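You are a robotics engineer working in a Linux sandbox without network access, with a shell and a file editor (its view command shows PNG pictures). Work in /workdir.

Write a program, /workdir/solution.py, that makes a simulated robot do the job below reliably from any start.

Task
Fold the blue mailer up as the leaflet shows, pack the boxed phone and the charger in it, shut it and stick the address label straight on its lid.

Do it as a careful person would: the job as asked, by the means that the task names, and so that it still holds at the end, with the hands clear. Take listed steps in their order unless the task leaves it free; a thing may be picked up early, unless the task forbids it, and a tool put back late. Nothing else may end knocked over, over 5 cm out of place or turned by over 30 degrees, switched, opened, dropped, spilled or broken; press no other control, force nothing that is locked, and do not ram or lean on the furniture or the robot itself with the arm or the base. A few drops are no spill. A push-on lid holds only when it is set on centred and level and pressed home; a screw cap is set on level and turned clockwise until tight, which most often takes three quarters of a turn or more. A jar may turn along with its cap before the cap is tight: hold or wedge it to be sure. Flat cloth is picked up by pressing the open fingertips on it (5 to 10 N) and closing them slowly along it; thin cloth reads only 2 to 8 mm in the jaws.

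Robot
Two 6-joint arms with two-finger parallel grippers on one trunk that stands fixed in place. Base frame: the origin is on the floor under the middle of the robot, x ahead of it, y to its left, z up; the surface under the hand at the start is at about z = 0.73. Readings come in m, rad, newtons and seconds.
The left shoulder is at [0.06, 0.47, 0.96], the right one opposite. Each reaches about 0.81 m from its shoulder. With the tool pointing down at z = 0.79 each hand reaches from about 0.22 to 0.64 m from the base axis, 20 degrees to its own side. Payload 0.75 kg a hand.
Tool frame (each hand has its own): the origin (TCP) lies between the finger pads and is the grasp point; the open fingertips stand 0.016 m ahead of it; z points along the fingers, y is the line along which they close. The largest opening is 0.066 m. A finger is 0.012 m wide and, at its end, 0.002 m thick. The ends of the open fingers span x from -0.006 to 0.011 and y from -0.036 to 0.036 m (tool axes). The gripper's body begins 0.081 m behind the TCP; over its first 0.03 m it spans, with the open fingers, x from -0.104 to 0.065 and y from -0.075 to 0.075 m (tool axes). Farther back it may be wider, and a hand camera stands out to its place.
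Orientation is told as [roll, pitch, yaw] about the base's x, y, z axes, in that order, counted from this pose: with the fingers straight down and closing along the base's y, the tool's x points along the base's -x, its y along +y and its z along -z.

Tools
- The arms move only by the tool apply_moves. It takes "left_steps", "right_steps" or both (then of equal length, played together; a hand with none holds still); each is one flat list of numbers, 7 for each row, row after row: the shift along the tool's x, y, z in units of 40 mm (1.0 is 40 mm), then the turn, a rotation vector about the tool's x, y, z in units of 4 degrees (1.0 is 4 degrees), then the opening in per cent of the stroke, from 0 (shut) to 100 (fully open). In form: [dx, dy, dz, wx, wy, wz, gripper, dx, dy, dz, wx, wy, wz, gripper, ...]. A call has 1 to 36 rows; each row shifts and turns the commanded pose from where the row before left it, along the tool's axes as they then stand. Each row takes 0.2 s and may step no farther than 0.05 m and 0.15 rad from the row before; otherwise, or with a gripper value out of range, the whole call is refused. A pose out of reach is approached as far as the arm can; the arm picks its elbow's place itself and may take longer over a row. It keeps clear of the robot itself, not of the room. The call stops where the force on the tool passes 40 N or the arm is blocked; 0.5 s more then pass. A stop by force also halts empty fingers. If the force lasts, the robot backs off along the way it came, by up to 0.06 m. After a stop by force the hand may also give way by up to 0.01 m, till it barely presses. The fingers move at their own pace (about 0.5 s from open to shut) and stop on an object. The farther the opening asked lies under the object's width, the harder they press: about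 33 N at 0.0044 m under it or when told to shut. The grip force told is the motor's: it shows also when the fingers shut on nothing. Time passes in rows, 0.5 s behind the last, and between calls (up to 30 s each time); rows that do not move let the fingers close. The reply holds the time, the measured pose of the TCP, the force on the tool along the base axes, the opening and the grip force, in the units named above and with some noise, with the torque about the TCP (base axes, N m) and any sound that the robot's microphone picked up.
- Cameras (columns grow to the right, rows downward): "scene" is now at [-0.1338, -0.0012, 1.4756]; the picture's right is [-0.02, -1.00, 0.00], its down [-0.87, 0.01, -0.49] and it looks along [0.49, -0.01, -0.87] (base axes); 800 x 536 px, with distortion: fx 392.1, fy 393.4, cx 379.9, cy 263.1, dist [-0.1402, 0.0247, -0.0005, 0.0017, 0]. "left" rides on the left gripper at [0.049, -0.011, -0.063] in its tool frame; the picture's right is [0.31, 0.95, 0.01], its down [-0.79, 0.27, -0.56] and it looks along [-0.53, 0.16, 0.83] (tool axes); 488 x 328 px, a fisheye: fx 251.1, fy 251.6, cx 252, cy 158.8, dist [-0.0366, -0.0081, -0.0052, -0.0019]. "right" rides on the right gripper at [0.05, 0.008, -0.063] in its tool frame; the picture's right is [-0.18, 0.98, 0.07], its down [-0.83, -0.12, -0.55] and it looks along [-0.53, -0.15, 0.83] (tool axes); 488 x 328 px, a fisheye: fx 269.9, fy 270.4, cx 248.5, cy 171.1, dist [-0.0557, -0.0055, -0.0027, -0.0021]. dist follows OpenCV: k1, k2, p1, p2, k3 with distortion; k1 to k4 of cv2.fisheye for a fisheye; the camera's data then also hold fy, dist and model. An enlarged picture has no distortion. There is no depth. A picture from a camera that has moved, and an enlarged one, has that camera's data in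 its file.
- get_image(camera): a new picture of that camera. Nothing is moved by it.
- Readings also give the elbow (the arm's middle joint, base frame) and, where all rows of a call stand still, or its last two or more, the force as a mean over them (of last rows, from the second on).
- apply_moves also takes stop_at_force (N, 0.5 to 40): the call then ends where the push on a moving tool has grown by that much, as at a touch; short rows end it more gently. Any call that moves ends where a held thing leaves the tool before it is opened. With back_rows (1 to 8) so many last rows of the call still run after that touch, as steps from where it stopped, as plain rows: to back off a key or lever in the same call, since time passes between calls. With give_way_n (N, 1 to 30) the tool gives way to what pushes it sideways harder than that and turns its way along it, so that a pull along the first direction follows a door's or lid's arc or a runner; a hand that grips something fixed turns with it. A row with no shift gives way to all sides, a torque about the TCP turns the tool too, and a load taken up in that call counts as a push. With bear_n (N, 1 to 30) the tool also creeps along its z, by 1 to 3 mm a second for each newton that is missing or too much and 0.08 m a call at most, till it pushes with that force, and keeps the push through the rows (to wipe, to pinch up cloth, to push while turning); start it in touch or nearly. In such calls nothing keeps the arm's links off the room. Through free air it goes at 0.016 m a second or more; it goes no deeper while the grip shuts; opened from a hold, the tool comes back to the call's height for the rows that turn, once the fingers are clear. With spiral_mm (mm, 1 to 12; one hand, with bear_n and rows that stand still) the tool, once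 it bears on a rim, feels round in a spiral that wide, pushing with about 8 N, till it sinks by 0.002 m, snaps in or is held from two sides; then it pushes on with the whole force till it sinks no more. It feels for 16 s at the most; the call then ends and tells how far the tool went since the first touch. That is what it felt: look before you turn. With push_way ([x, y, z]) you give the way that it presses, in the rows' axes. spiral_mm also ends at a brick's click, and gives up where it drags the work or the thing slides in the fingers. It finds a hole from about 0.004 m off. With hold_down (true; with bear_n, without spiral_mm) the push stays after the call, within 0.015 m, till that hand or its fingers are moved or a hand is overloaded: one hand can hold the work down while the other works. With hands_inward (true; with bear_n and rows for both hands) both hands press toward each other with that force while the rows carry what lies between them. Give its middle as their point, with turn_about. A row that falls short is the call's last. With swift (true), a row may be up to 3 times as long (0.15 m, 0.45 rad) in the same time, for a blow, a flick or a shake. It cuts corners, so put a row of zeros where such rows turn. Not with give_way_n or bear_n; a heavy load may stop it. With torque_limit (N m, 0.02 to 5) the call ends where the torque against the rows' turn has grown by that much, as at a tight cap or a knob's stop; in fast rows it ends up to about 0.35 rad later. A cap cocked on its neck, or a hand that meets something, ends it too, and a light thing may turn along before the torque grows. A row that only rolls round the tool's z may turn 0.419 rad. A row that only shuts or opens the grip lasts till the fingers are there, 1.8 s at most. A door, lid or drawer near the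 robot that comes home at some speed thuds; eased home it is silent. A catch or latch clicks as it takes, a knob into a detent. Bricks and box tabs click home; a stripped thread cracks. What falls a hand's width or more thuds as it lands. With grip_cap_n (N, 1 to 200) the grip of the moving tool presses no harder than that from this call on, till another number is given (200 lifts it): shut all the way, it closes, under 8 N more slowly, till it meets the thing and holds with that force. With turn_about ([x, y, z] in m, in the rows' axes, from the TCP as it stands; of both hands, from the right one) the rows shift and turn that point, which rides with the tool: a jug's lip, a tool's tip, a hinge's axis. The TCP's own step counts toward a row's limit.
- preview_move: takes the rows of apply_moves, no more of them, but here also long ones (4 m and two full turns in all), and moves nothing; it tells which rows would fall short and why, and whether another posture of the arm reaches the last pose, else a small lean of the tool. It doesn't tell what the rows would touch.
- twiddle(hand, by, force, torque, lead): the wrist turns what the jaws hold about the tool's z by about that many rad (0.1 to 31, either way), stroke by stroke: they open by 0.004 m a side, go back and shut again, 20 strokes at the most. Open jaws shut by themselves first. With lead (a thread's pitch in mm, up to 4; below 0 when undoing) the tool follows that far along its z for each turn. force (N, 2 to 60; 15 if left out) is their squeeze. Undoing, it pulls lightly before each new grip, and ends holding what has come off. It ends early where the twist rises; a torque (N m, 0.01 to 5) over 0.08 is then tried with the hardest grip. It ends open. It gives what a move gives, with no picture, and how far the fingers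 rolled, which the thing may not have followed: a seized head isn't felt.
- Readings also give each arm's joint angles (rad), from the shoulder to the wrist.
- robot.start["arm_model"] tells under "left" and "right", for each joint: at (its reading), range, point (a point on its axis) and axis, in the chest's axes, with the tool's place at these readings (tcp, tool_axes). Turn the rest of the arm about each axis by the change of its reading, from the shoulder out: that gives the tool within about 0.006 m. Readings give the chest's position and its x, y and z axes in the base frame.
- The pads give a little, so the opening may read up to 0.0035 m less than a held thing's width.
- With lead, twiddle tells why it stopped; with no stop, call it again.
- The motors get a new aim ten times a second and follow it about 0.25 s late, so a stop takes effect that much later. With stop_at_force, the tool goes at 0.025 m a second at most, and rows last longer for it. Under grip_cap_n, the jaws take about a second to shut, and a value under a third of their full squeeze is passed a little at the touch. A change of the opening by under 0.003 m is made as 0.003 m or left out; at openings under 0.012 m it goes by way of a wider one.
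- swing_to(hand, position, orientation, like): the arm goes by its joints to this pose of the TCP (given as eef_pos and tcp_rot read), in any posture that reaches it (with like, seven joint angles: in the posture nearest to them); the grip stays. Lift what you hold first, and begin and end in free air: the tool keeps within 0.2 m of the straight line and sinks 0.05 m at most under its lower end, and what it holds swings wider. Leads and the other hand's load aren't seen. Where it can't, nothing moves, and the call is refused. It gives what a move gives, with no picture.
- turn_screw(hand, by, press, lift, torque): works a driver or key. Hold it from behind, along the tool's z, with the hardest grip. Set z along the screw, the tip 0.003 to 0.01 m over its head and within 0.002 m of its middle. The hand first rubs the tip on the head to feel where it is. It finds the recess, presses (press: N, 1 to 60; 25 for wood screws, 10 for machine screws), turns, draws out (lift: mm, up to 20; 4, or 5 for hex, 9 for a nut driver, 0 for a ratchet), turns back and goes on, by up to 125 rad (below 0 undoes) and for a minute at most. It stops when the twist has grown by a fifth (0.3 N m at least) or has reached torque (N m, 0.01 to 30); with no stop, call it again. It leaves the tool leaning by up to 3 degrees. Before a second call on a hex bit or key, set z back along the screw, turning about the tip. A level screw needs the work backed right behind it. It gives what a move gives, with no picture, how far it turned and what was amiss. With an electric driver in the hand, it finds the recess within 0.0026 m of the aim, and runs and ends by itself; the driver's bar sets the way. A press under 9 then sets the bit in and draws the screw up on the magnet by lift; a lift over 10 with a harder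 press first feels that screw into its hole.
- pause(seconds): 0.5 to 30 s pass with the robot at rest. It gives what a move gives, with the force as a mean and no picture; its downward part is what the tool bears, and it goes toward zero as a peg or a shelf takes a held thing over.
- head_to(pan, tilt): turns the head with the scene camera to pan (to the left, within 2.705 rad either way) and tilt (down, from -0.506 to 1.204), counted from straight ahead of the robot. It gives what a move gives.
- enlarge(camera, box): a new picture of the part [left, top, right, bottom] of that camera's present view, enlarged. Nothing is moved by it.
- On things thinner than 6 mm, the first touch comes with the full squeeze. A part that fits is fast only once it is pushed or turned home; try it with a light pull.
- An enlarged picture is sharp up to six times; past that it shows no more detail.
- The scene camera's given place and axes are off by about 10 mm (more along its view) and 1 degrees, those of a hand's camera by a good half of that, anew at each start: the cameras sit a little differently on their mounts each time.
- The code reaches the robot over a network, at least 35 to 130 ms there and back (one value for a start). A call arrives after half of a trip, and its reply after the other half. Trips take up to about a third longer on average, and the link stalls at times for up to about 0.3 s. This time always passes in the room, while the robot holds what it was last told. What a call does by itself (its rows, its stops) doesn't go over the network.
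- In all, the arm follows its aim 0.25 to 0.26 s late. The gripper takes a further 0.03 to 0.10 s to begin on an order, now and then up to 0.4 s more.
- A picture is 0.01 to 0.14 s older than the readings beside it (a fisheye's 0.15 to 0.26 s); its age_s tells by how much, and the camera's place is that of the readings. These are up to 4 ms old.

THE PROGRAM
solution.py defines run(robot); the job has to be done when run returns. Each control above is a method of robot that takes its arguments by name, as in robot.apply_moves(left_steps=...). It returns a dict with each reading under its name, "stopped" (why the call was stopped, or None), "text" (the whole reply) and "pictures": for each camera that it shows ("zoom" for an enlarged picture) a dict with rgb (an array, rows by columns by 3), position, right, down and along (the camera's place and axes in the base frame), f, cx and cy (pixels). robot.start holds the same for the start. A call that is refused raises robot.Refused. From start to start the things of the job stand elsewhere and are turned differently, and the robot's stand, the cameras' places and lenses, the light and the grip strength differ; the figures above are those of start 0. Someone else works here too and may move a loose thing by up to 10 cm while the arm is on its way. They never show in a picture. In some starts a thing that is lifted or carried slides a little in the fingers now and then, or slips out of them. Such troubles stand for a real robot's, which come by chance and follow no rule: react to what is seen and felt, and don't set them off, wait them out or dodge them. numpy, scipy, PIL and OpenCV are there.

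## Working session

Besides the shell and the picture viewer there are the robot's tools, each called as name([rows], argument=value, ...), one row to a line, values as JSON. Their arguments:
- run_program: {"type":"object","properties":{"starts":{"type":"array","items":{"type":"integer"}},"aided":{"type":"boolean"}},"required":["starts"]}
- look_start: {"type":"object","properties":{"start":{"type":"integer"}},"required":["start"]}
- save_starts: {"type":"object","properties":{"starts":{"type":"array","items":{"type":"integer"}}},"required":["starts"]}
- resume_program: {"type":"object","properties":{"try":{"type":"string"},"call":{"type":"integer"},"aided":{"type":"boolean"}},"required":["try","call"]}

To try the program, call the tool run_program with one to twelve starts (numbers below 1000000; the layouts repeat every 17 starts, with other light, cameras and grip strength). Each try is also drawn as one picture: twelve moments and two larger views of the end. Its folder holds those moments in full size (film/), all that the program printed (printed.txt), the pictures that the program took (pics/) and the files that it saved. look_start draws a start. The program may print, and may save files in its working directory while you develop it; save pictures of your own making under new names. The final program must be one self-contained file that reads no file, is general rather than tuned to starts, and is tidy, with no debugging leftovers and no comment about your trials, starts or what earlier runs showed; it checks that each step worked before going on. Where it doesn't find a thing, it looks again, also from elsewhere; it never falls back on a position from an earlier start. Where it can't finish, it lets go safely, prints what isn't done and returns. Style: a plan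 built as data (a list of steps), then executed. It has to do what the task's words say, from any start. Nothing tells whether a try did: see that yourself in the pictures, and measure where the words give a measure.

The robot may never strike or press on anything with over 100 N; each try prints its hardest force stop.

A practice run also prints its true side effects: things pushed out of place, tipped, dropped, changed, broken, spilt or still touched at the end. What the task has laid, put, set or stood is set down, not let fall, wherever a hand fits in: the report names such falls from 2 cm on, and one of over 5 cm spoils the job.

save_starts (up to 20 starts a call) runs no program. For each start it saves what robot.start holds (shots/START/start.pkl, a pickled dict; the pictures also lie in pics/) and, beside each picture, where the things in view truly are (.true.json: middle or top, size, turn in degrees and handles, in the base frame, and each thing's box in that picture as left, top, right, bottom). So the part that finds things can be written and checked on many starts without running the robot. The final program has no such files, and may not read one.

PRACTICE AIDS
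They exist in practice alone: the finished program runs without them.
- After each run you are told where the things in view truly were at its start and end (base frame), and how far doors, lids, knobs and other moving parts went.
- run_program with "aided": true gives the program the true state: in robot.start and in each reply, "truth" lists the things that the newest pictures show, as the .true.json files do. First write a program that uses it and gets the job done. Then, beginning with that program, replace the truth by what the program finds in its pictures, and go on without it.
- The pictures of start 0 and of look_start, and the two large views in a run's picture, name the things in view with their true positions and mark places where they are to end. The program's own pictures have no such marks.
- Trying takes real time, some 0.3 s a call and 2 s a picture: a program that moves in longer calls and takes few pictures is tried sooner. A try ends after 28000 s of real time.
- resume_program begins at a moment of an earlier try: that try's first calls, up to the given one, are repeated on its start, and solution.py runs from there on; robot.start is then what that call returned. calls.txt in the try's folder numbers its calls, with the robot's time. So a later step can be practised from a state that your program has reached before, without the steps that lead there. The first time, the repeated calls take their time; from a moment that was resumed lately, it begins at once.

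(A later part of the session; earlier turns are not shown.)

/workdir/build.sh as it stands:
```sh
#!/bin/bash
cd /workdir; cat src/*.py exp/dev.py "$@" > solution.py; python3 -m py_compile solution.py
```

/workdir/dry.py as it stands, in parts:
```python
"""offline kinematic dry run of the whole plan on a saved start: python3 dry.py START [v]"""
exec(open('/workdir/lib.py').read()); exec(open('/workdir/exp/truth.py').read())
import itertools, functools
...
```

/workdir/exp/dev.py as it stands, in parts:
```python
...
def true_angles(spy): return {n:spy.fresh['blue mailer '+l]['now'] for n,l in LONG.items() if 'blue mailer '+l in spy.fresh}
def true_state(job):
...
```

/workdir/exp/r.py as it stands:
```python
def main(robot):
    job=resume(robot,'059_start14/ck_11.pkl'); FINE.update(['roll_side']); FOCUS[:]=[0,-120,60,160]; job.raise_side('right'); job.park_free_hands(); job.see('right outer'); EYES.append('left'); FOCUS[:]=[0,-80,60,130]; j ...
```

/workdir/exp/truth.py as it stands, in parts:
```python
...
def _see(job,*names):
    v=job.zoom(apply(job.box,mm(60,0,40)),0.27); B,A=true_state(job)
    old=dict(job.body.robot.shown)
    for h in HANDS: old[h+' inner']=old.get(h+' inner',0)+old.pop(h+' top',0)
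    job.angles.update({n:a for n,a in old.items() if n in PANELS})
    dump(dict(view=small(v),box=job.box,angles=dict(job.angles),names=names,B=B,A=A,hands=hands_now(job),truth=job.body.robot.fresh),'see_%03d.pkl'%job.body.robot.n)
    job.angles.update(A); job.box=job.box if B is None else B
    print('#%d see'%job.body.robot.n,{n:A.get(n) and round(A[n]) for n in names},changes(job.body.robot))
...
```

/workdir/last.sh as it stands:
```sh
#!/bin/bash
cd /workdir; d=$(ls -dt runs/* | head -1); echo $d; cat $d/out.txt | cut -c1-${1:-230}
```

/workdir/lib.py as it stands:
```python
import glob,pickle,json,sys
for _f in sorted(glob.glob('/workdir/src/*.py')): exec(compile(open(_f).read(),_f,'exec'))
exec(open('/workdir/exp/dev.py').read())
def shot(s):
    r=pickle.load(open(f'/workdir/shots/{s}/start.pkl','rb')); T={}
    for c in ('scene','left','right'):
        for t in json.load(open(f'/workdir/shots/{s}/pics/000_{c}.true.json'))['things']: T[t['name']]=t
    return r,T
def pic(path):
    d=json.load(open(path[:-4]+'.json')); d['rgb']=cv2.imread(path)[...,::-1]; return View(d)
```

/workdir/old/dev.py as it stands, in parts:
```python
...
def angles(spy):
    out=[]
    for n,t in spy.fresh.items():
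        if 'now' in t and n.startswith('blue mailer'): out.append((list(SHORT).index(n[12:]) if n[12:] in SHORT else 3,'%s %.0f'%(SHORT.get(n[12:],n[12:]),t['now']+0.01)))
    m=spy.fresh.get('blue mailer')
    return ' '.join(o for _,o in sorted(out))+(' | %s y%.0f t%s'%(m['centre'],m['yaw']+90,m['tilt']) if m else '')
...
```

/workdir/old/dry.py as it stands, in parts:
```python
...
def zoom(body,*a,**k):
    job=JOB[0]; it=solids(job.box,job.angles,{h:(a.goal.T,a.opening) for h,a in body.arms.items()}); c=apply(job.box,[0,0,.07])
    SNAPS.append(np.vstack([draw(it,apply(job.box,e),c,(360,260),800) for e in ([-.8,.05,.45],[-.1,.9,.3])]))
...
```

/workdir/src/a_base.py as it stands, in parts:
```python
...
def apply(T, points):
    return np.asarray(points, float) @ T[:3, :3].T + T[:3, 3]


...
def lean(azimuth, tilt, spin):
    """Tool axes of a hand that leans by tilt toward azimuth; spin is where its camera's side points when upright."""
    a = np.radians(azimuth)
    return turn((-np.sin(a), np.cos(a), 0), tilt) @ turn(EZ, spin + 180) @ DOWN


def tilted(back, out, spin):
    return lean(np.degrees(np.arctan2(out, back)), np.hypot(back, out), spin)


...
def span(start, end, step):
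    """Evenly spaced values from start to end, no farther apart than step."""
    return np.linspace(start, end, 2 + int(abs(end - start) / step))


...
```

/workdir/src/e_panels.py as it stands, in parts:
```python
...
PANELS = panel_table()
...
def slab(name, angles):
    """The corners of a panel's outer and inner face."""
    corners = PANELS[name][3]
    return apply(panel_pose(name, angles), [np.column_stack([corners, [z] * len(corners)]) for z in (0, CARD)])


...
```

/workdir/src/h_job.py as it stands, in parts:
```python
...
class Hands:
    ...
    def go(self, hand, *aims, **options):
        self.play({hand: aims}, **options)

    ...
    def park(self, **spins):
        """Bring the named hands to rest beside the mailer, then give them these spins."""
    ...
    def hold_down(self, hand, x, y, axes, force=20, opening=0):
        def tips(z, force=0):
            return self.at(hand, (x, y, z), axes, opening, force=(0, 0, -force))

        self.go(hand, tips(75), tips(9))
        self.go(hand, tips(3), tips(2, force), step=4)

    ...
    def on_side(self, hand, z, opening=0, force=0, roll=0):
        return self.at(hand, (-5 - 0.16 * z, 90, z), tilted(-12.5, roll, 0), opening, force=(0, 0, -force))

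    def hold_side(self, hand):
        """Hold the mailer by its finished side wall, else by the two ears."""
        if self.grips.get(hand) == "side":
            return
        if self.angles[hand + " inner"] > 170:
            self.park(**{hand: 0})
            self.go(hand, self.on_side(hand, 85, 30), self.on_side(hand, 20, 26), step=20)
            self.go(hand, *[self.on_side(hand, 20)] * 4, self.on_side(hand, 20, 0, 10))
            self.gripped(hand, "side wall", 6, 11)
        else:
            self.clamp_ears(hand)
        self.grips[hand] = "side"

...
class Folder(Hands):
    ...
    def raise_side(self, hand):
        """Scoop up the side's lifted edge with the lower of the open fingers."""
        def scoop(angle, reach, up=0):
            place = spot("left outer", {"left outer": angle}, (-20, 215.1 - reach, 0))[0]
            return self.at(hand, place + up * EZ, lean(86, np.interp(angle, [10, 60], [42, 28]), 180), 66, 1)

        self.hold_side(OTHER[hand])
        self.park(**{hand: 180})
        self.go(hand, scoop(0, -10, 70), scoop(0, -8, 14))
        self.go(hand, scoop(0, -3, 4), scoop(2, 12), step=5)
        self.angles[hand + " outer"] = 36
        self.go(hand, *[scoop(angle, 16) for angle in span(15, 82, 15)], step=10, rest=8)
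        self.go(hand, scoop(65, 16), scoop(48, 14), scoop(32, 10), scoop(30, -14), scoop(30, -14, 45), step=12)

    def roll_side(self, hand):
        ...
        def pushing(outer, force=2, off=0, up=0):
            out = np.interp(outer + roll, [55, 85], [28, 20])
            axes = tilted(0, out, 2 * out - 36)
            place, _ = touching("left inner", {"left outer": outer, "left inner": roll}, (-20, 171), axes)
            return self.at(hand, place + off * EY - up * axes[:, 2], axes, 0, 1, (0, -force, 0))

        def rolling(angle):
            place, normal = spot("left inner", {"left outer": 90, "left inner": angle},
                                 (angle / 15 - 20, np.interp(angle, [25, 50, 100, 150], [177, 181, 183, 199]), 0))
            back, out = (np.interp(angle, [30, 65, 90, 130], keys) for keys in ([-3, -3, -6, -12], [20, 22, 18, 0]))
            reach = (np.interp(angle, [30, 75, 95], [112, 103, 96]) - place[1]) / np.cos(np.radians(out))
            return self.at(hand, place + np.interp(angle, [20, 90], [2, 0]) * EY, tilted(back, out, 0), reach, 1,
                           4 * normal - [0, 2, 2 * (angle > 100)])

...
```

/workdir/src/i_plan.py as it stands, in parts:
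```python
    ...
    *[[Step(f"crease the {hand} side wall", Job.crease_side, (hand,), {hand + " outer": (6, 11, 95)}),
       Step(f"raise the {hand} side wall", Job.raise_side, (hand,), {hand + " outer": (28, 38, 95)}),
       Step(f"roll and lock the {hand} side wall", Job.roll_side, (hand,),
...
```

resume_program(try="059_start14", call=246, aided=true)

```text
start 14: the program ran to its end; ended at 754 s after 71 calls; force stops 0; side effects: post box is still touched; post box right front ear is still touched; post box left back ear is still touched; picture: runs/063_start14/film.png
truly, at the start (base frame, m): blue mailer middle [0.358, 0.063, 0.735], turned -126.0 degrees; boxed phone middle [0.635, 0.186, 0.742], turned -1.0 degrees; blue mailer inside top [0.361, 0.06, 0.737], turned -126.0 degrees; charger middle [0.524, 0.381, 0.742], turned 104.0 degrees; address label middle [0.478, -0.389, 0.809], turned -79.0 degrees; blue mailer front wall middle [0.293, 0.11, 0.735], turned to 0.0 degrees (shut 90.0, open 0.0); blue mailer right outer wall middle [0.285, -0.037, 0.735], turned to -0.0 degrees (shut 90.0, open 0.0); blue mailer left front ear middle [0.36, 0.201, 0.735], turned to -0.0 degrees (shut 90.0, open 0.0); blue mailer right wall top middle [0.266, -0.063, 0.735], turned to -0.0 degrees (shut 90.0, open 0.0); blue mailer right inner wall middle [0.247, -0.089, 0.735], turned to -0.0 degrees (shut 90.0, open 0.0); blue mailer right back ear middle [0.356, -0.075, 0.735], turned to 0.0 degrees (shut 90.0, open 0.0); blue mailer right front ear middle [0.227, 0.019, 0.735], turned to -0.0 degrees (shut 90.0, open 0.0); blue mailer left outer wall middle [0.43, 0.162, 0.735], turned to -0.0 degrees (shut 90.0, open 0.0);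 blue mailer left wall top middle [0.45, 0.189, 0.735], turned to -0.0 degrees (shut 90.0, open 0.0); blue mailer left inner wall middle [0.469, 0.215, 0.735], turned to -0.0 degrees (shut 90.0, open 0.0); blue mailer back wall middle [0.423, 0.015, 0.735], turned to -0.0 degrees (shut 90.0, open 0.0)
truly, at the end (base frame, m): blue mailer middle [0.358, 0.045, 0.737], turned -96.0 degrees; boxed phone middle [0.579, 0.278, 0.742], turned -1.0 degrees; blue mailer inside top [0.362, 0.045, 0.739], turned -96.0 degrees; charger middle [0.524, 0.381, 0.742], turned 104.0 degrees; address label middle [0.478, -0.389, 0.809], turned -79.0 degrees; blue mailer right front ear middle [0.313, -0.042, 0.771], turned to 85.7 degrees (shut 90.0, open 0.0); blue mailer left back ear middle [0.397, 0.132, 0.764], turned to 89.8 degrees (shut 90.0, open 0.0); blue mailer right outer wall middle [0.344, -0.074, 0.753], turned to 27.1 degrees (shut 90.0, open 0.0); blue mailer left outer wall middle [0.372, 0.167, 0.735], turned to 1.0 degrees (shut 90.0, open 0.0); blue mailer left front ear middle [0.333, 0.138, 0.768], turned to 91.0 degrees (shut 90.0, open 0.0); blue mailer right back ear middle [0.377, -0.049, 0.767], turned to 84.6 degrees (shut 90.0, open 0.0); blue mailer right wall top middle [0.341, -0.103, 0.768], turned to 1.2 degrees (shut 90.0, open 0.0); blue mailer left wall top middle [0.375, 0.2, 0.735], turned to 0.2 degrees (shut 90.0, open 0.0); blue mailer right inner wall middle [0.338, -0.13, 0.784], turned to 1.3 degrees (shut 90.0, open 0.0); blue mailer left inner wall middle [0.379, 0.232, 0.735], turned to -0.0 degrees (shut 90.0, open 0.0); blue mailer front wall middle [0.301, 0.052, 0.766], turned to 78.1 degrees (shut 90.0, open 0.0)
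truly, parts that move: blue mailer front wall turns from 90 (shut) to 0 (open) degrees: 0 at the start, 0 to 78.1 on the way, 78.1 at the end; blue mailer right outer wall turns from 90 (shut) to 0 (open) degrees: -0 at the start, -0 to 72.9 on the way, 27.1 at the end; blue mailer left front ear turns from 90 (shut) to 0 (open) degrees: -0 at the start, -0 to 91 on the way, 91 at the end; blue mailer right wall top turns from 90 (shut) to 0 (open) degrees: -0 at the start, -0 to 7.2 on the way, 1.2 at the end; blue mailer right inner wall turns from 90 (shut) to 0 (open) degrees: -0 at the start, -0 to 6.3 on the way, 1.3 at the end; blue mailer right back ear turns from 90 (shut) to 0 (open) degrees: 0 at the start, 0 to 84.6 on the way, 84.6 at the end; blue mailer right front ear turns from 90 (shut) to 0 (open) degrees: -0 at the start, -0 to 85.7 on the way, 85.7 at the end; blue mailer left outer wall turns from 90 (shut) to 0 (open) degrees: -0 at the start, -0 to 1 on the way, 1 at the end
```

```bash
cd /workdir && ./last.sh 150 | awk -F'|' '$2!="" || !/^#/'
```

```text
runs/063_start14
#250 raise_side R[-22 -114 104] e[-2 -4 -2] F[-3 -6 0] g64.0 | F78 ro73 rt7 ri6
#251 raise_side R[-22 -216 111] e[-2 -4 -2] F[0 0 -3] g64.0 | rt1 ri1
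#260 _trace R[-24 -146 71] e[-4 -4 -1] F[-2 -3 1] g0.0 | ro36
#314 _trace R[-9 -91 12] e[-2 -1 1] F[0 2 3] g24.0 | ro26
#317 _trace R[-8 -89 14] e[-1 1 2] F[2 4 -5] g2.0 | rfe86 box(358 45 737 y-6 t1)
Traceback (most recent call last):
  File "solution.py", line 1657, in run
    try: main(Spy(robot))
         ~~~~^^^^^^^^^^^^
  File "solution.py", line 1698, in main
    job=resume(robot,'059_start14/ck_11.pkl'); FINE.update(['roll_side']); FOCUS[:]=[0,-120,60,160]; job.raise_side('right'); job.park_free_hands(); j
                                                                                                                                                      
  File "solution.py", line 1084, in roll_side
    self.gripped(hand, "rolled wall", 6, 12)
    ~~~~~~~~~~~~^^^^^^^^^^^^^^^^^^^^^^^^^^^^
  File "solution.py", line 729, in gripped
    raise Trouble(f"the {hand} hand has no hold on the {what}")
<run_path>.Trouble: the right hand has no hold on the rolled wall
```

```bash
cd /workdir && ./ed <<'EOF'
sub('exp/truth.py',"0.27); B,A=true_state(job)\n","""0.27)
    for n in PANELS:
        if n!='floor' and n not in true_angles(job.body.robot) and (n in names or n.replace('top','inner') in names): job.zoom(apply(job.box,slab(n,job.angles).mean((0,1))),0.045)
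    B,A=true_state(job)
""")
sub('h','''            out = np.interp(outer + roll, [55, 85], [28, 20])
            axes = tilted(0, out, 2 * out - 36)
''','''            axes = lean(86, np.interp(outer + roll, [50, 85], [42, 22]), 180)
''')
sub('h','axes, 0, 1, (0, -force, 0))','axes, 0, -1, (0, -force, 0))')
sub('h','tilted(back, out, 0), reach, 1,','tilted(back, out, 180), reach, -1,')
sub('h','([-3, -3, -6, -12], [20, 22, 18, 0])','([1, 1, -2, -12], [22, 22, 18, 0])')
sub('h','tilted(-12.5, roll, 0)','tilted(-12.5, roll, 180)')
sub('h','''        self.park(**{hand: 0})
        outer, roll''','''        self.park(**{hand: 180})
        outer, roll''')
sub('h','''            self.park(**{hand: 0})
            self.go(hand, self.on_side''','''            self.park(**{hand: 180})
            self.go(hand, self.on_side''')
sub('h','''        self.park(**{hand: 0})
        self.hold_down(hand, -20, 145, tilted(-4, 14, 0), 14)''','''        self.park(**{hand: 180})
        self.hold_down(hand, -20, 145, tilted(-4, 14, 180), 14)''')
sub('h','self.angles[hand + " outer"] = 36','self.angles[hand + " outer"] = 29')
sub('h','span(15, 82, 15)','span(15, 88, 15)')
sub('i','(28, 38, 95)','(20, 29, 95)')
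EOF
./build.sh exp/truth.py exp/r.py; python3 dry.py 5 v | sed -n '/crease the right/,/pack the b/p' | grep -v "clamp_ears"
```

```text
crease the right side wall 532
 pose crease the right side  344 55 -13 | label4 plat10 Rq5:6
  hold_front<move_mailer:88 l fing -0(lf2/left front ear)
  crease_side<carry_out:353 l body -2(lroot2/left front ear)
  crease_side<carry_out:354 l body 6(lroot1/left front ear)
  let_go<crease_side:47 r fing -1(rf2/right outer)
  crease_side<carry_out:356 l body -2(lroot2/left front ear)
raise the right side wall 624
roll and lock the right side wall 643
  roll_side<carry_out:393 r body 5(rroot1/front)
  roll_side<carry_out:395 r body 3(rroot1/right top)
  roll_side<carry_out:399 r body 4(rroot1/right top)
  roll_side<carry_out:399 r body 5(rroot1/front)
  roll_side<carry_out:399 r body 5(rroot1/front)
  release<roll_side:53 r body 6(rroot1/right top)
crease the left side wall 674
 pose crease the left side w 345 -10 -3 | 
  release<park:53 l body -2(lroot2/left front ear)
  hold_side<move_mailer:103 r fing -5(rf2/right outer)
  let_go<crease_side:47 l fing -1(lf1/left outer)
raise the left side wall 718
roll and lock the left side wall 737
  roll_side<carry_out:393 l body 5(lroot2/front)
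  roll_side<carry_out:395 l body 3(lroot2/left top)
  roll_side<carry_out:399 l body 4(lroot1/left top)
  roll_side<carry_out:399 l body 5(lroot2/front)
  roll_side<carry_out:399 l body 5(lroot2/front)
  release<roll_side:53 l body 6(lroot1/left top)
pack the boxed phone 768
```

```bash
cd /workdir && ls && wc -l src/*.py exp/truth.py exp/r.py exp/all.py && cat build.sh && cat exp/r.py && cat exp/all.py
```

```text
__pycache__
build.sh
dry.py
ed
exp
fit1.py
fit2.py
fit3.py
fit4.py
fit5.py
fit6.py
fit7.py
fit8.py
geo0.py
geo1.py
last.sh
lib.py
log.sh
mkout.py
mont.py
old
opt.py
pics
runs
shots
show.sh
solution.py
src
start0
sub.py
t1.py
top.py
  190 src/a_base.py
  197 src/b_arms.py
   63 src/c_cam.py
  139 src/d_blank.py
   73 src/e_panels.py
   25 src/g_things.py
  615 src/h_job.py
  255 src/i_plan.py
   35 exp/truth.py
    2 exp/r.py
    3 exp/all.py
 1597 total
#!/bin/bash
cd /workdir; cat src/*.py exp/dev.py "$@" > solution.py; python3 -m py_compile solution.py
def main(robot):
    job=resume(robot,'059_start14/ck_11.pkl'); FINE.update(['roll_side']); FOCUS[:]=[0,-120,60,160]; job.raise_side('right'); job.park_free_hands(); job.see('right outer'); EYES.append('left'); FOCUS[:]=[0,-80,60,130]; job.roll_side('right'); state(job)
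def main(robot):
    job=Job(Body(robot)); job.survey(); save(job,'cal'); print('CAL call',robot.n,job.box[:3,3]*1000,np.degrees(yaw_of(job.box)),robot.truth.get('blue mailer'))
    job.clear_table(); job.park_free_hands(); job.see(); steps(job)
```

```bash
cd /workdir && cat src/a_base.py src/b_arms.py
```

```text
"""Fold the blue mailer, pack the boxed phone and the charger in it, shut it and stick the label on its lid.

Poses are 4 x 4 matrices in metres. Places on the mailer are written in millimetres and degrees in its own frame:
the origin is under the middle of its floor, X points to the lid, Y to the left and Z up.
"""
import copy
import re
from collections import namedtuple
from itertools import product

import cv2
import numpy as np
from scipy import ndimage
from scipy.optimize import least_squares
from scipy.spatial.transform import Rotation

HANDS = ("left", "right")
SIDE = {"left": 1.0, "right": -1.0}
OTHER = {"left": "right", "right": "left"}
DOWN = np.diag([-1.0, 1.0, -1.0])
EX, EY, EZ = np.eye(3)
TIP = 0.016
STROKE = 0.066


class Trouble(Exception):
    """A step can't go on as planned."""


# Geometry

def mm(*values):
    return np.array(values, float) / 1000


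def unit(v):
    v = np.asarray(v, float)
    return v / np.linalg.norm(v)


def wrap(angle):
    return (angle + np.pi) % (2 * np.pi) - np.pi


def rotv(v):
    return cv2.Rodrigues(np.asarray(v, float))[0]


def turn(axis, degrees):
    return rotv(unit(axis) * np.radians(degrees))


def logv(R):
    return Rotation.from_matrix(R).as_rotvec()


def pose(R=np.eye(3), p=(0, 0, 0)):
    T = np.eye(4)
    T[:3, :3], T[:3, 3] = R, p
    return T


def inv(T):
    return pose(T[:3, :3].T, -T[:3, :3].T @ T[:3, 3])


def apply(T, points):
    return np.asarray(points, float) @ T[:3, :3].T + T[:3, 3]


def twist(x):
    return pose(rotv(x[3:6]), x[:3])


def blend(A, B, s):
    return pose(A[:3, :3] @ rotv(s * logv(A[:3, :3].T @ B[:3, :3])), A[:3, 3] + s * (B[:3, 3] - A[:3, 3]))


def about(axis, angle):
    """The rotation about a unit axis, for one angle (rad) or an array of them."""
    K, angle = np.cross(np.eye(3), axis), np.asarray(angle)[..., None, None]
    return np.eye(3) + np.sin(angle) * K + (1 - np.cos(angle)) * (K @ K)


def rot_y(angle):
    return about(EY, angle)


def rot_z(angle):
    return about(EZ, angle)


def flat_pose(x, y, z, yaw):
    return pose(rot_z(yaw), (x, y, z))


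def yaw_of(T):
    return np.arctan2(T[1, 0], T[0, 0])


def lean(azimuth, tilt, spin):
    """Tool axes of a hand that leans by tilt toward azimuth; spin is where its camera's side points when upright."""
    a = np.radians(azimuth)
    return turn((-np.sin(a), np.cos(a), 0), tilt) @ turn(EZ, spin + 180) @ DOWN


def tilted(back, out, spin):
    return lean(np.degrees(np.arctan2(out, back)), np.hypot(back, out), spin)


def attitude(T):
    """The hand's lean, as a level rotation vector, and its spin."""
    axis = np.cross(-EZ, T[:3, 2])
    tilt = axis / (np.linalg.norm(axis) + 1e-12) * np.arccos(np.clip(-T[2, 2], -1, 1))
    return np.array([*tilt[:2], yaw_of(rotv(-tilt) @ T[:3, :3] @ DOWN)])


def span(start, end, step):
    """Evenly spaced values from start to end, no farther apart than step."""
    return np.linspace(start, end, 2 + int(abs(end - start) / step))


# The arms

UPPER = np.array([0.0596, 0.0, 0.3])
FORE, HAND_LENGTH = 0.3, 0.1997
LIMITS = np.array([[-3.05, 3.05], [-1.81, 1.22], [0.3, 3.1], [-3.05, 3.05], [0.2, 2.19], [-3.05, 3.05]])


def shoulder(hand):
    return np.array([0.06, 0.47 * SIDE[hand], 0.96])


def forward(hand, q):
    """Pose of the TCP, and each joint's point and axis."""
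    s = SIDE[hand]
    R1 = rot_z(-s * q[0])
    R2 = R1 @ rot_y(q[1])
    R3 = R2 @ rot_y(q[2])
    R4 = R3 @ rot_z(-s * q[3])
    R5 = R4 @ rot_y(q[4])
    R6 = R5 @ rot_z(-s * q[5])
    base = shoulder(hand)
    elbow = base + R2 @ UPPER
    wrist = elbow + R3[:, 2] * FORE
    points = np.array([base, base, elbow, wrist, wrist, wrist])
    axes = np.array([-s * EZ, R1[:, 1], R1[:, 1], -s * R3[:, 2], R4[:, 1], -s * R5[:, 2]])
    return pose(R6, wrist + R6[:, 2] * HAND_LENGTH), points, axes


def inverse(hand, T):
    """Joint angles for one or many TCP poses; a pose out of reach gives a straight elbow."""
    s = SIDE[hand]
    x, y, z = np.moveaxis(T[..., :3, 3] - T[..., :3, 2] * HAND_LENGTH - shoulder(hand), -1, 0)
    a, bend = np.linalg.norm(UPPER), np.arctan2(UPPER[0], UPPER[2])
    d = np.clip(np.sqrt(x * x + y * y + z * z), 0.02, a + FORE - 1e-6)
    azimuth = np.arctan2(y, x)
    q1 = np.arctan2(np.hypot(x, y), z) - np.arccos((a * a + d * d - FORE ** 2) / (2 * a * d)) - bend
    q2 = np.pi - np.arccos((a * a + FORE ** 2 - d * d) / (2 * a * FORE)) + bend
    M = rot_y(-q1 - q2) @ rot_z(-azimuth) @ T[..., :3, :3]
    return np.stack([-s * azimuth, q1, q2, -s * np.arctan2(M[..., 1, 2], M[..., 0, 2]),
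                     np.arccos(np.clip(M[..., 2, 2], -1, 1)), -s * np.arctan2(M[..., 2, 1], -M[..., 2, 0])], -1)


def read_pose(reply, hand):
    return pose(Rotation.from_euler("xyz", reply[hand + "_tcp_rot"]).as_matrix() @ DOWN, reply[hand + "_eef_pos"])


def read_joints(reply, hand):
    return np.delete(reply[hand + "_joint angles"], 2)


def cuboid(xs, ys, zs):
    return mm(*product(xs, ys, zs))


def hand_parts(hand, opening):
    """The corners of the fingers, rail, cameras and motor, in the tool's frame."""
    y = 500 * opening
    finger = np.stack([cuboid((-28, 28), (y, y + 22), (-44,)), cuboid((-4, 8), (y, y + 2), (16,))], 1).reshape(8, 3)
    root = cuboid((-28, 28), (y, y + 22), (-81, -44))
    return np.array([finger, finger * [1, -1, 1], root, root * [1, -1, 1], cuboid((-24, 24), (-75, 75), (-105, -81)),
                     cuboid((38, 70), (-30 * SIDE[hand], 0), (-86, -58)), cuboid((-104, -35), (-22, 22), (-125, -85)),
                     cuboid((-33, 33), (-35, 35), (-220, -81))])


def wireframe(parts, count=9):
    """Points along the edges of solids that are given by their eight corners."""
    a, b = np.array([(i, i | bit) for i in range(8) for bit in (1, 2, 4) if not i & bit]).T
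    return np.linspace(parts[..., a, :], parts[..., b, :], count).reshape(-1, 3)


def gravity_load(hand, q):
    T, points, axes = forward(hand, q)
    load = np.zeros(6)
    for mass, centre, n in ((0.8, 0.4 * points[1] + 0.6 * points[2], 2), (0.9, 0.4 * points[2] + 0.6 * points[3], 3),
                            (0.8, points[3] + 0.08 * T[:3, 2], 6)):
        arm = centre - points[:n]
        load[:n] += 9.81 * mass * (arm[:, 0] * axes[:n, 1] - arm[:, 1] * axes[:n, 0])
    return load


class Aim:
    """A true pose of the TCP, and the force (base axes) that the hand is to exert at a point of the tool."""

    def __init__(self, T, force=(0, 0, 0), at=(0, 0, TIP), opening=None):
        self.T, self.force, self.at, self.opening = T, np.array(force, float), np.array(at, float), opening

    def toward(self, other, s, change):
        mixed = attitude(self.T) + s * change
        R = rotv([*mixed[:2], 0]) @ rot_z(mixed[2]) @ DOWN
        point = (1 - s) * apply(self.T, other.at) + s * apply(other.T, other.at)
        opening = self.opening if other.opening is None else (1 - s) * self.opening + s * other.opening
        return Aim(pose(R, point - R @ other.at), (1 - s) * self.force + s * other.force, other.at, opening)


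def turn_between(hand, A, B):
    """The change of attitude that leads from pose A to pose B within the range of the wrist."""
    change = attitude(B) - attitude(A)
    roll = SIDE[hand] * (inverse(hand, B)[5] - inverse(hand, A)[5])
    change[2] = roll + wrap(change[2] - roll)
    return change


class Arm:
    """What is known of one arm: its command, the errors of its encoders and camera, and its lag."""

    LAG = np.array([[0.7, -3, 0, -1.2], [-1, -9.3, 3.2, -1.4], [-2.2, -5.5, 2.3, -1],
                    [-0.8, -3.5, 6, -1.2], [-1, -5.5, -2, -2], [1, -4, 0, 0]]) / 1000
    LAG_SPREAD = np.array([[1, 1.5, 0.01, 0.01], [3, 4, 0.6, 0.5], [3, 3, 0.8, 0.6],
                           [1.5, 2, 3, 1], [1.5, 2, 3, 1], [1.5, 2, 0.01, 0.01]]) / 1000

    STIFFNESS = np.array([160.0, 190.0, 400.0, 64.0, 128.0, 20.0])

    def __init__(self, hand):
        self.hand = hand
        self.strain = np.zeros(6)
        self.offsets = np.zeros(6)
        self.mount = np.zeros(6)
        self.way = np.zeros(6)
        self.lag = self.LAG.copy()
        self.lags_seen = []
        self.opening = STROKE
        self.command = self.goal = self.q = None
        self.adrift = True

    def lag_terms(self, q, way):
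        load = gravity_load(self.hand, q)
        return np.column_stack([np.ones(6), way, load, way * np.abs(load - 0.8 * self.strain * self.STIFFNESS)])

    def learn_lag(self, reply):
        q = inverse(self.hand, read_pose(reply, self.hand))
        asked = inverse(self.hand, self.command)
        if q[4] < 0.3:
            return
        self.lags_seen.append((self.lag_terms(self.q, self.way), q - asked))
        terms, seen = (np.array(x) for x in zip(*self.lags_seen))
        for j in range(6):
            weight = (np.abs(terms[:, j, 1]) > 0.99) / 0.003
            A = np.vstack([terms[:, j] * weight[:, None], np.diag(1 / self.LAG_SPREAD[j])])
            b = np.concatenate([seen[:, j] * weight, self.LAG[j] / self.LAG_SPREAD[j]])
            self.lag[j] = np.linalg.lstsq(A, b, rcond=None)[0]

    def reaches(self, T):
        q = inverse(self.hand, T) - self.offsets
        return ((LIMITS[:, 0] < q) & (q < LIMITS[:, 1])).all()

    def command_for(self, goal):
        """Advance to this aim and give the pose that has to be commanded for it."""
        q = inverse(self.hand, goal.T)
        _, points, axes = forward(self.hand, q)
        strain = (np.cross(apply(goal.T, goal.at) - points, goal.force) * axes).sum(1) / self.STIFFNESS
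        self.way = np.clip(self.way + (q + strain - self.q - self.strain) / 0.002, -1, 1)
        self.q, self.goal, self.strain = q, goal, strain
        return forward(self.hand, q + strain - self.offsets - (self.lag_terms(q, self.way) * self.lag).sum(1))[0]


class Body:
    """Moves the hands along true poses and takes pictures with true camera poses."""

    def __init__(self, robot):
        self.robot = robot
        self.reply = robot.start
        self.arms = {hand: Arm(hand) for hand in HANDS}
        self.head_error = np.zeros(6)
        self.clicks = 0

    def call(self, name, **arguments):
        try:
            self.reply = getattr(self.robot, name)(**arguments)
        except self.robot.Refused as refusal:
            for hand in HANDS:
                self.resync(hand)
            raise Trouble(str(refusal)) from refusal
        self.clicks += "click" in (self.reply.get("heard") or "")
        return self.reply

    def joints(self, hand):
        coarse = read_joints(self.reply, hand)
        fine = inverse(hand, read_pose(self.reply, hand))
        return fine if np.abs(fine - coarse).max() < 0.01 else coarse

    def where(self, hand):
        return forward(hand, self.joints(hand) + self.arms[hand].offsets)[0]

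    def resync(self, hand):
        """Take up a hand's state after a stop; its command is known only roughly until its next swing."""
        arm = self.arms[hand]
        arm.q, arm.way, arm.strain = self.joints(hand) + arm.offsets, np.zeros(6), np.zeros(6)
        arm.command, arm.adrift = arm.command_for(Aim(self.where(hand))), True

    def swing(self, hand, T):
        arm = self.arms[hand]
        arm.q = self.joints(hand) + arm.offsets
        arm.command, arm.adrift = arm.command_for(Aim(T)), False
        self.call("swing_to", hand=hand, position=arm.command[:3, 3].tolist(), like=np.insert(arm.q, 2, 0).tolist(),
                  orientation=Rotation.from_matrix(arm.command[:3, :3] @ DOWN).as_euler("xyz").tolist())

    def waypoints(self, paths, step, rest):
        """The aims of all moving hands for each row."""
        starts = [Aim(a.goal.T, a.goal.force, opening=a.opening) for a in map(self.arms.get, paths)]
        for i in range(max(map(len, paths.values())) + rest):
            ends = [path[min(i, len(path) - 1)] for path in paths.values()]
            turns = [turn_between(hand, A.T, B.T) for hand, A, B in zip(paths, starts, ends)]
            n = 1 + int(max(max(np.linalg.norm(apply(B.T, B.at) - apply(A.T, B.at)) / step,
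                                np.linalg.norm(change) / min(0.135, 0.03 + 8 * step),
                                np.linalg.norm(B.force - A.force) / 6) for A, B, change in zip(starts, ends, turns)))
            paces = np.array([0.5] + [1] * (n - 1) + [0.5, 0.2] if n > 1 and step > 0.01 else [1] * n)
            for s in np.cumsum(paces) / paces.sum():
                aims = [A.toward(B, s, change) for A, B, change in zip(starts, ends, turns)]
                yield aims
            starts = aims

    def move(self, paths, step=0.03, grip=None, rest=0, carrying=False, **options):
        """Follow the aims of one or both hands."""
        arms = [self.arms[hand] for hand in paths]
        for hand, opening in (grip or {}).items():
            self.arms[hand].opening = opening
        todo = list(self.waypoints(paths, step, rest))
        for aims in todo:
            for hand, aim in zip(paths, aims):
                if not self.arms[hand].reaches(aim.T):
                    raise Trouble(f"the {hand} hand can't reach {np.round(aim.T[:3, 3], 3)} {inverse(hand, aim.T)}")
        while todo:
            rows, counts = {arm.hand + "_steps": [] for arm in arms}, []
            for count, aims in enumerate(todo, 1):
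                old = [arm.command for arm in arms]
                new = [arm.command_for(aim) for arm, aim in zip(arms, aims)]
                parts = 1 + int(max(max(np.linalg.norm(B[:3, 3] - A[:3, 3]) / 0.049,
                                        np.linalg.norm(logv(A[:3, :3].T @ B[:3, :3])) / 0.149)
                                    for A, B in zip(old, new)))
                for arm, aim, A, B in zip(arms, aims, old, new):
                    arm.opening = np.clip(aim.opening, 0, STROKE)
                    for part in range(1, parts + 1):
                        D = inv(arm.command) @ blend(A, B, part / parts)
                        arm.command = blend(A, B, part / parts)
                        rows[arm.hand + "_steps"] += [*D[:3, 3] / 0.04, *np.degrees(logv(D[:3, :3])) / 4,
                                                      100 * arm.opening / STROKE]
                counts += [count] * parts
                if len(counts) > 33:
                    break
            stopped = self.call("apply_moves", **rows, **options)["stopped"]
            if stopped:
                for hand in HANDS:
                    self.resync(hand)
                if carrying or "held thing left" not in stopped:
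                    raise Trouble(stopped.split(";")[0])
                row = re.search(r"row (\d+)", stopped)
                counts = counts[:int(row[1])] if row else counts
            todo = todo[counts[-1]:]

    def look(self, camera, box=None):
        if box is None:
            view = View(self.robot.get_image(camera=camera)["pictures"][camera])
        else:
            view = View(self.robot.enlarge(camera=camera, box=[int(v) for v in box])["pictures"]["zoom"])
        view.camera, view.told = camera, view.T
        if camera in HANDS:
            view.q, view.told = self.joints(camera), inv(read_pose(self.reply, camera)) @ view.T
        view.T = self.camera_pose(view)
        return view

    def camera_pose(self, view):
        if view.camera == "scene":
            return view.told @ twist(self.head_error)
        arm = self.arms[view.camera]
        return forward(view.camera, view.q + arm.offsets)[0] @ view.told @ twist(arm.mount)
```

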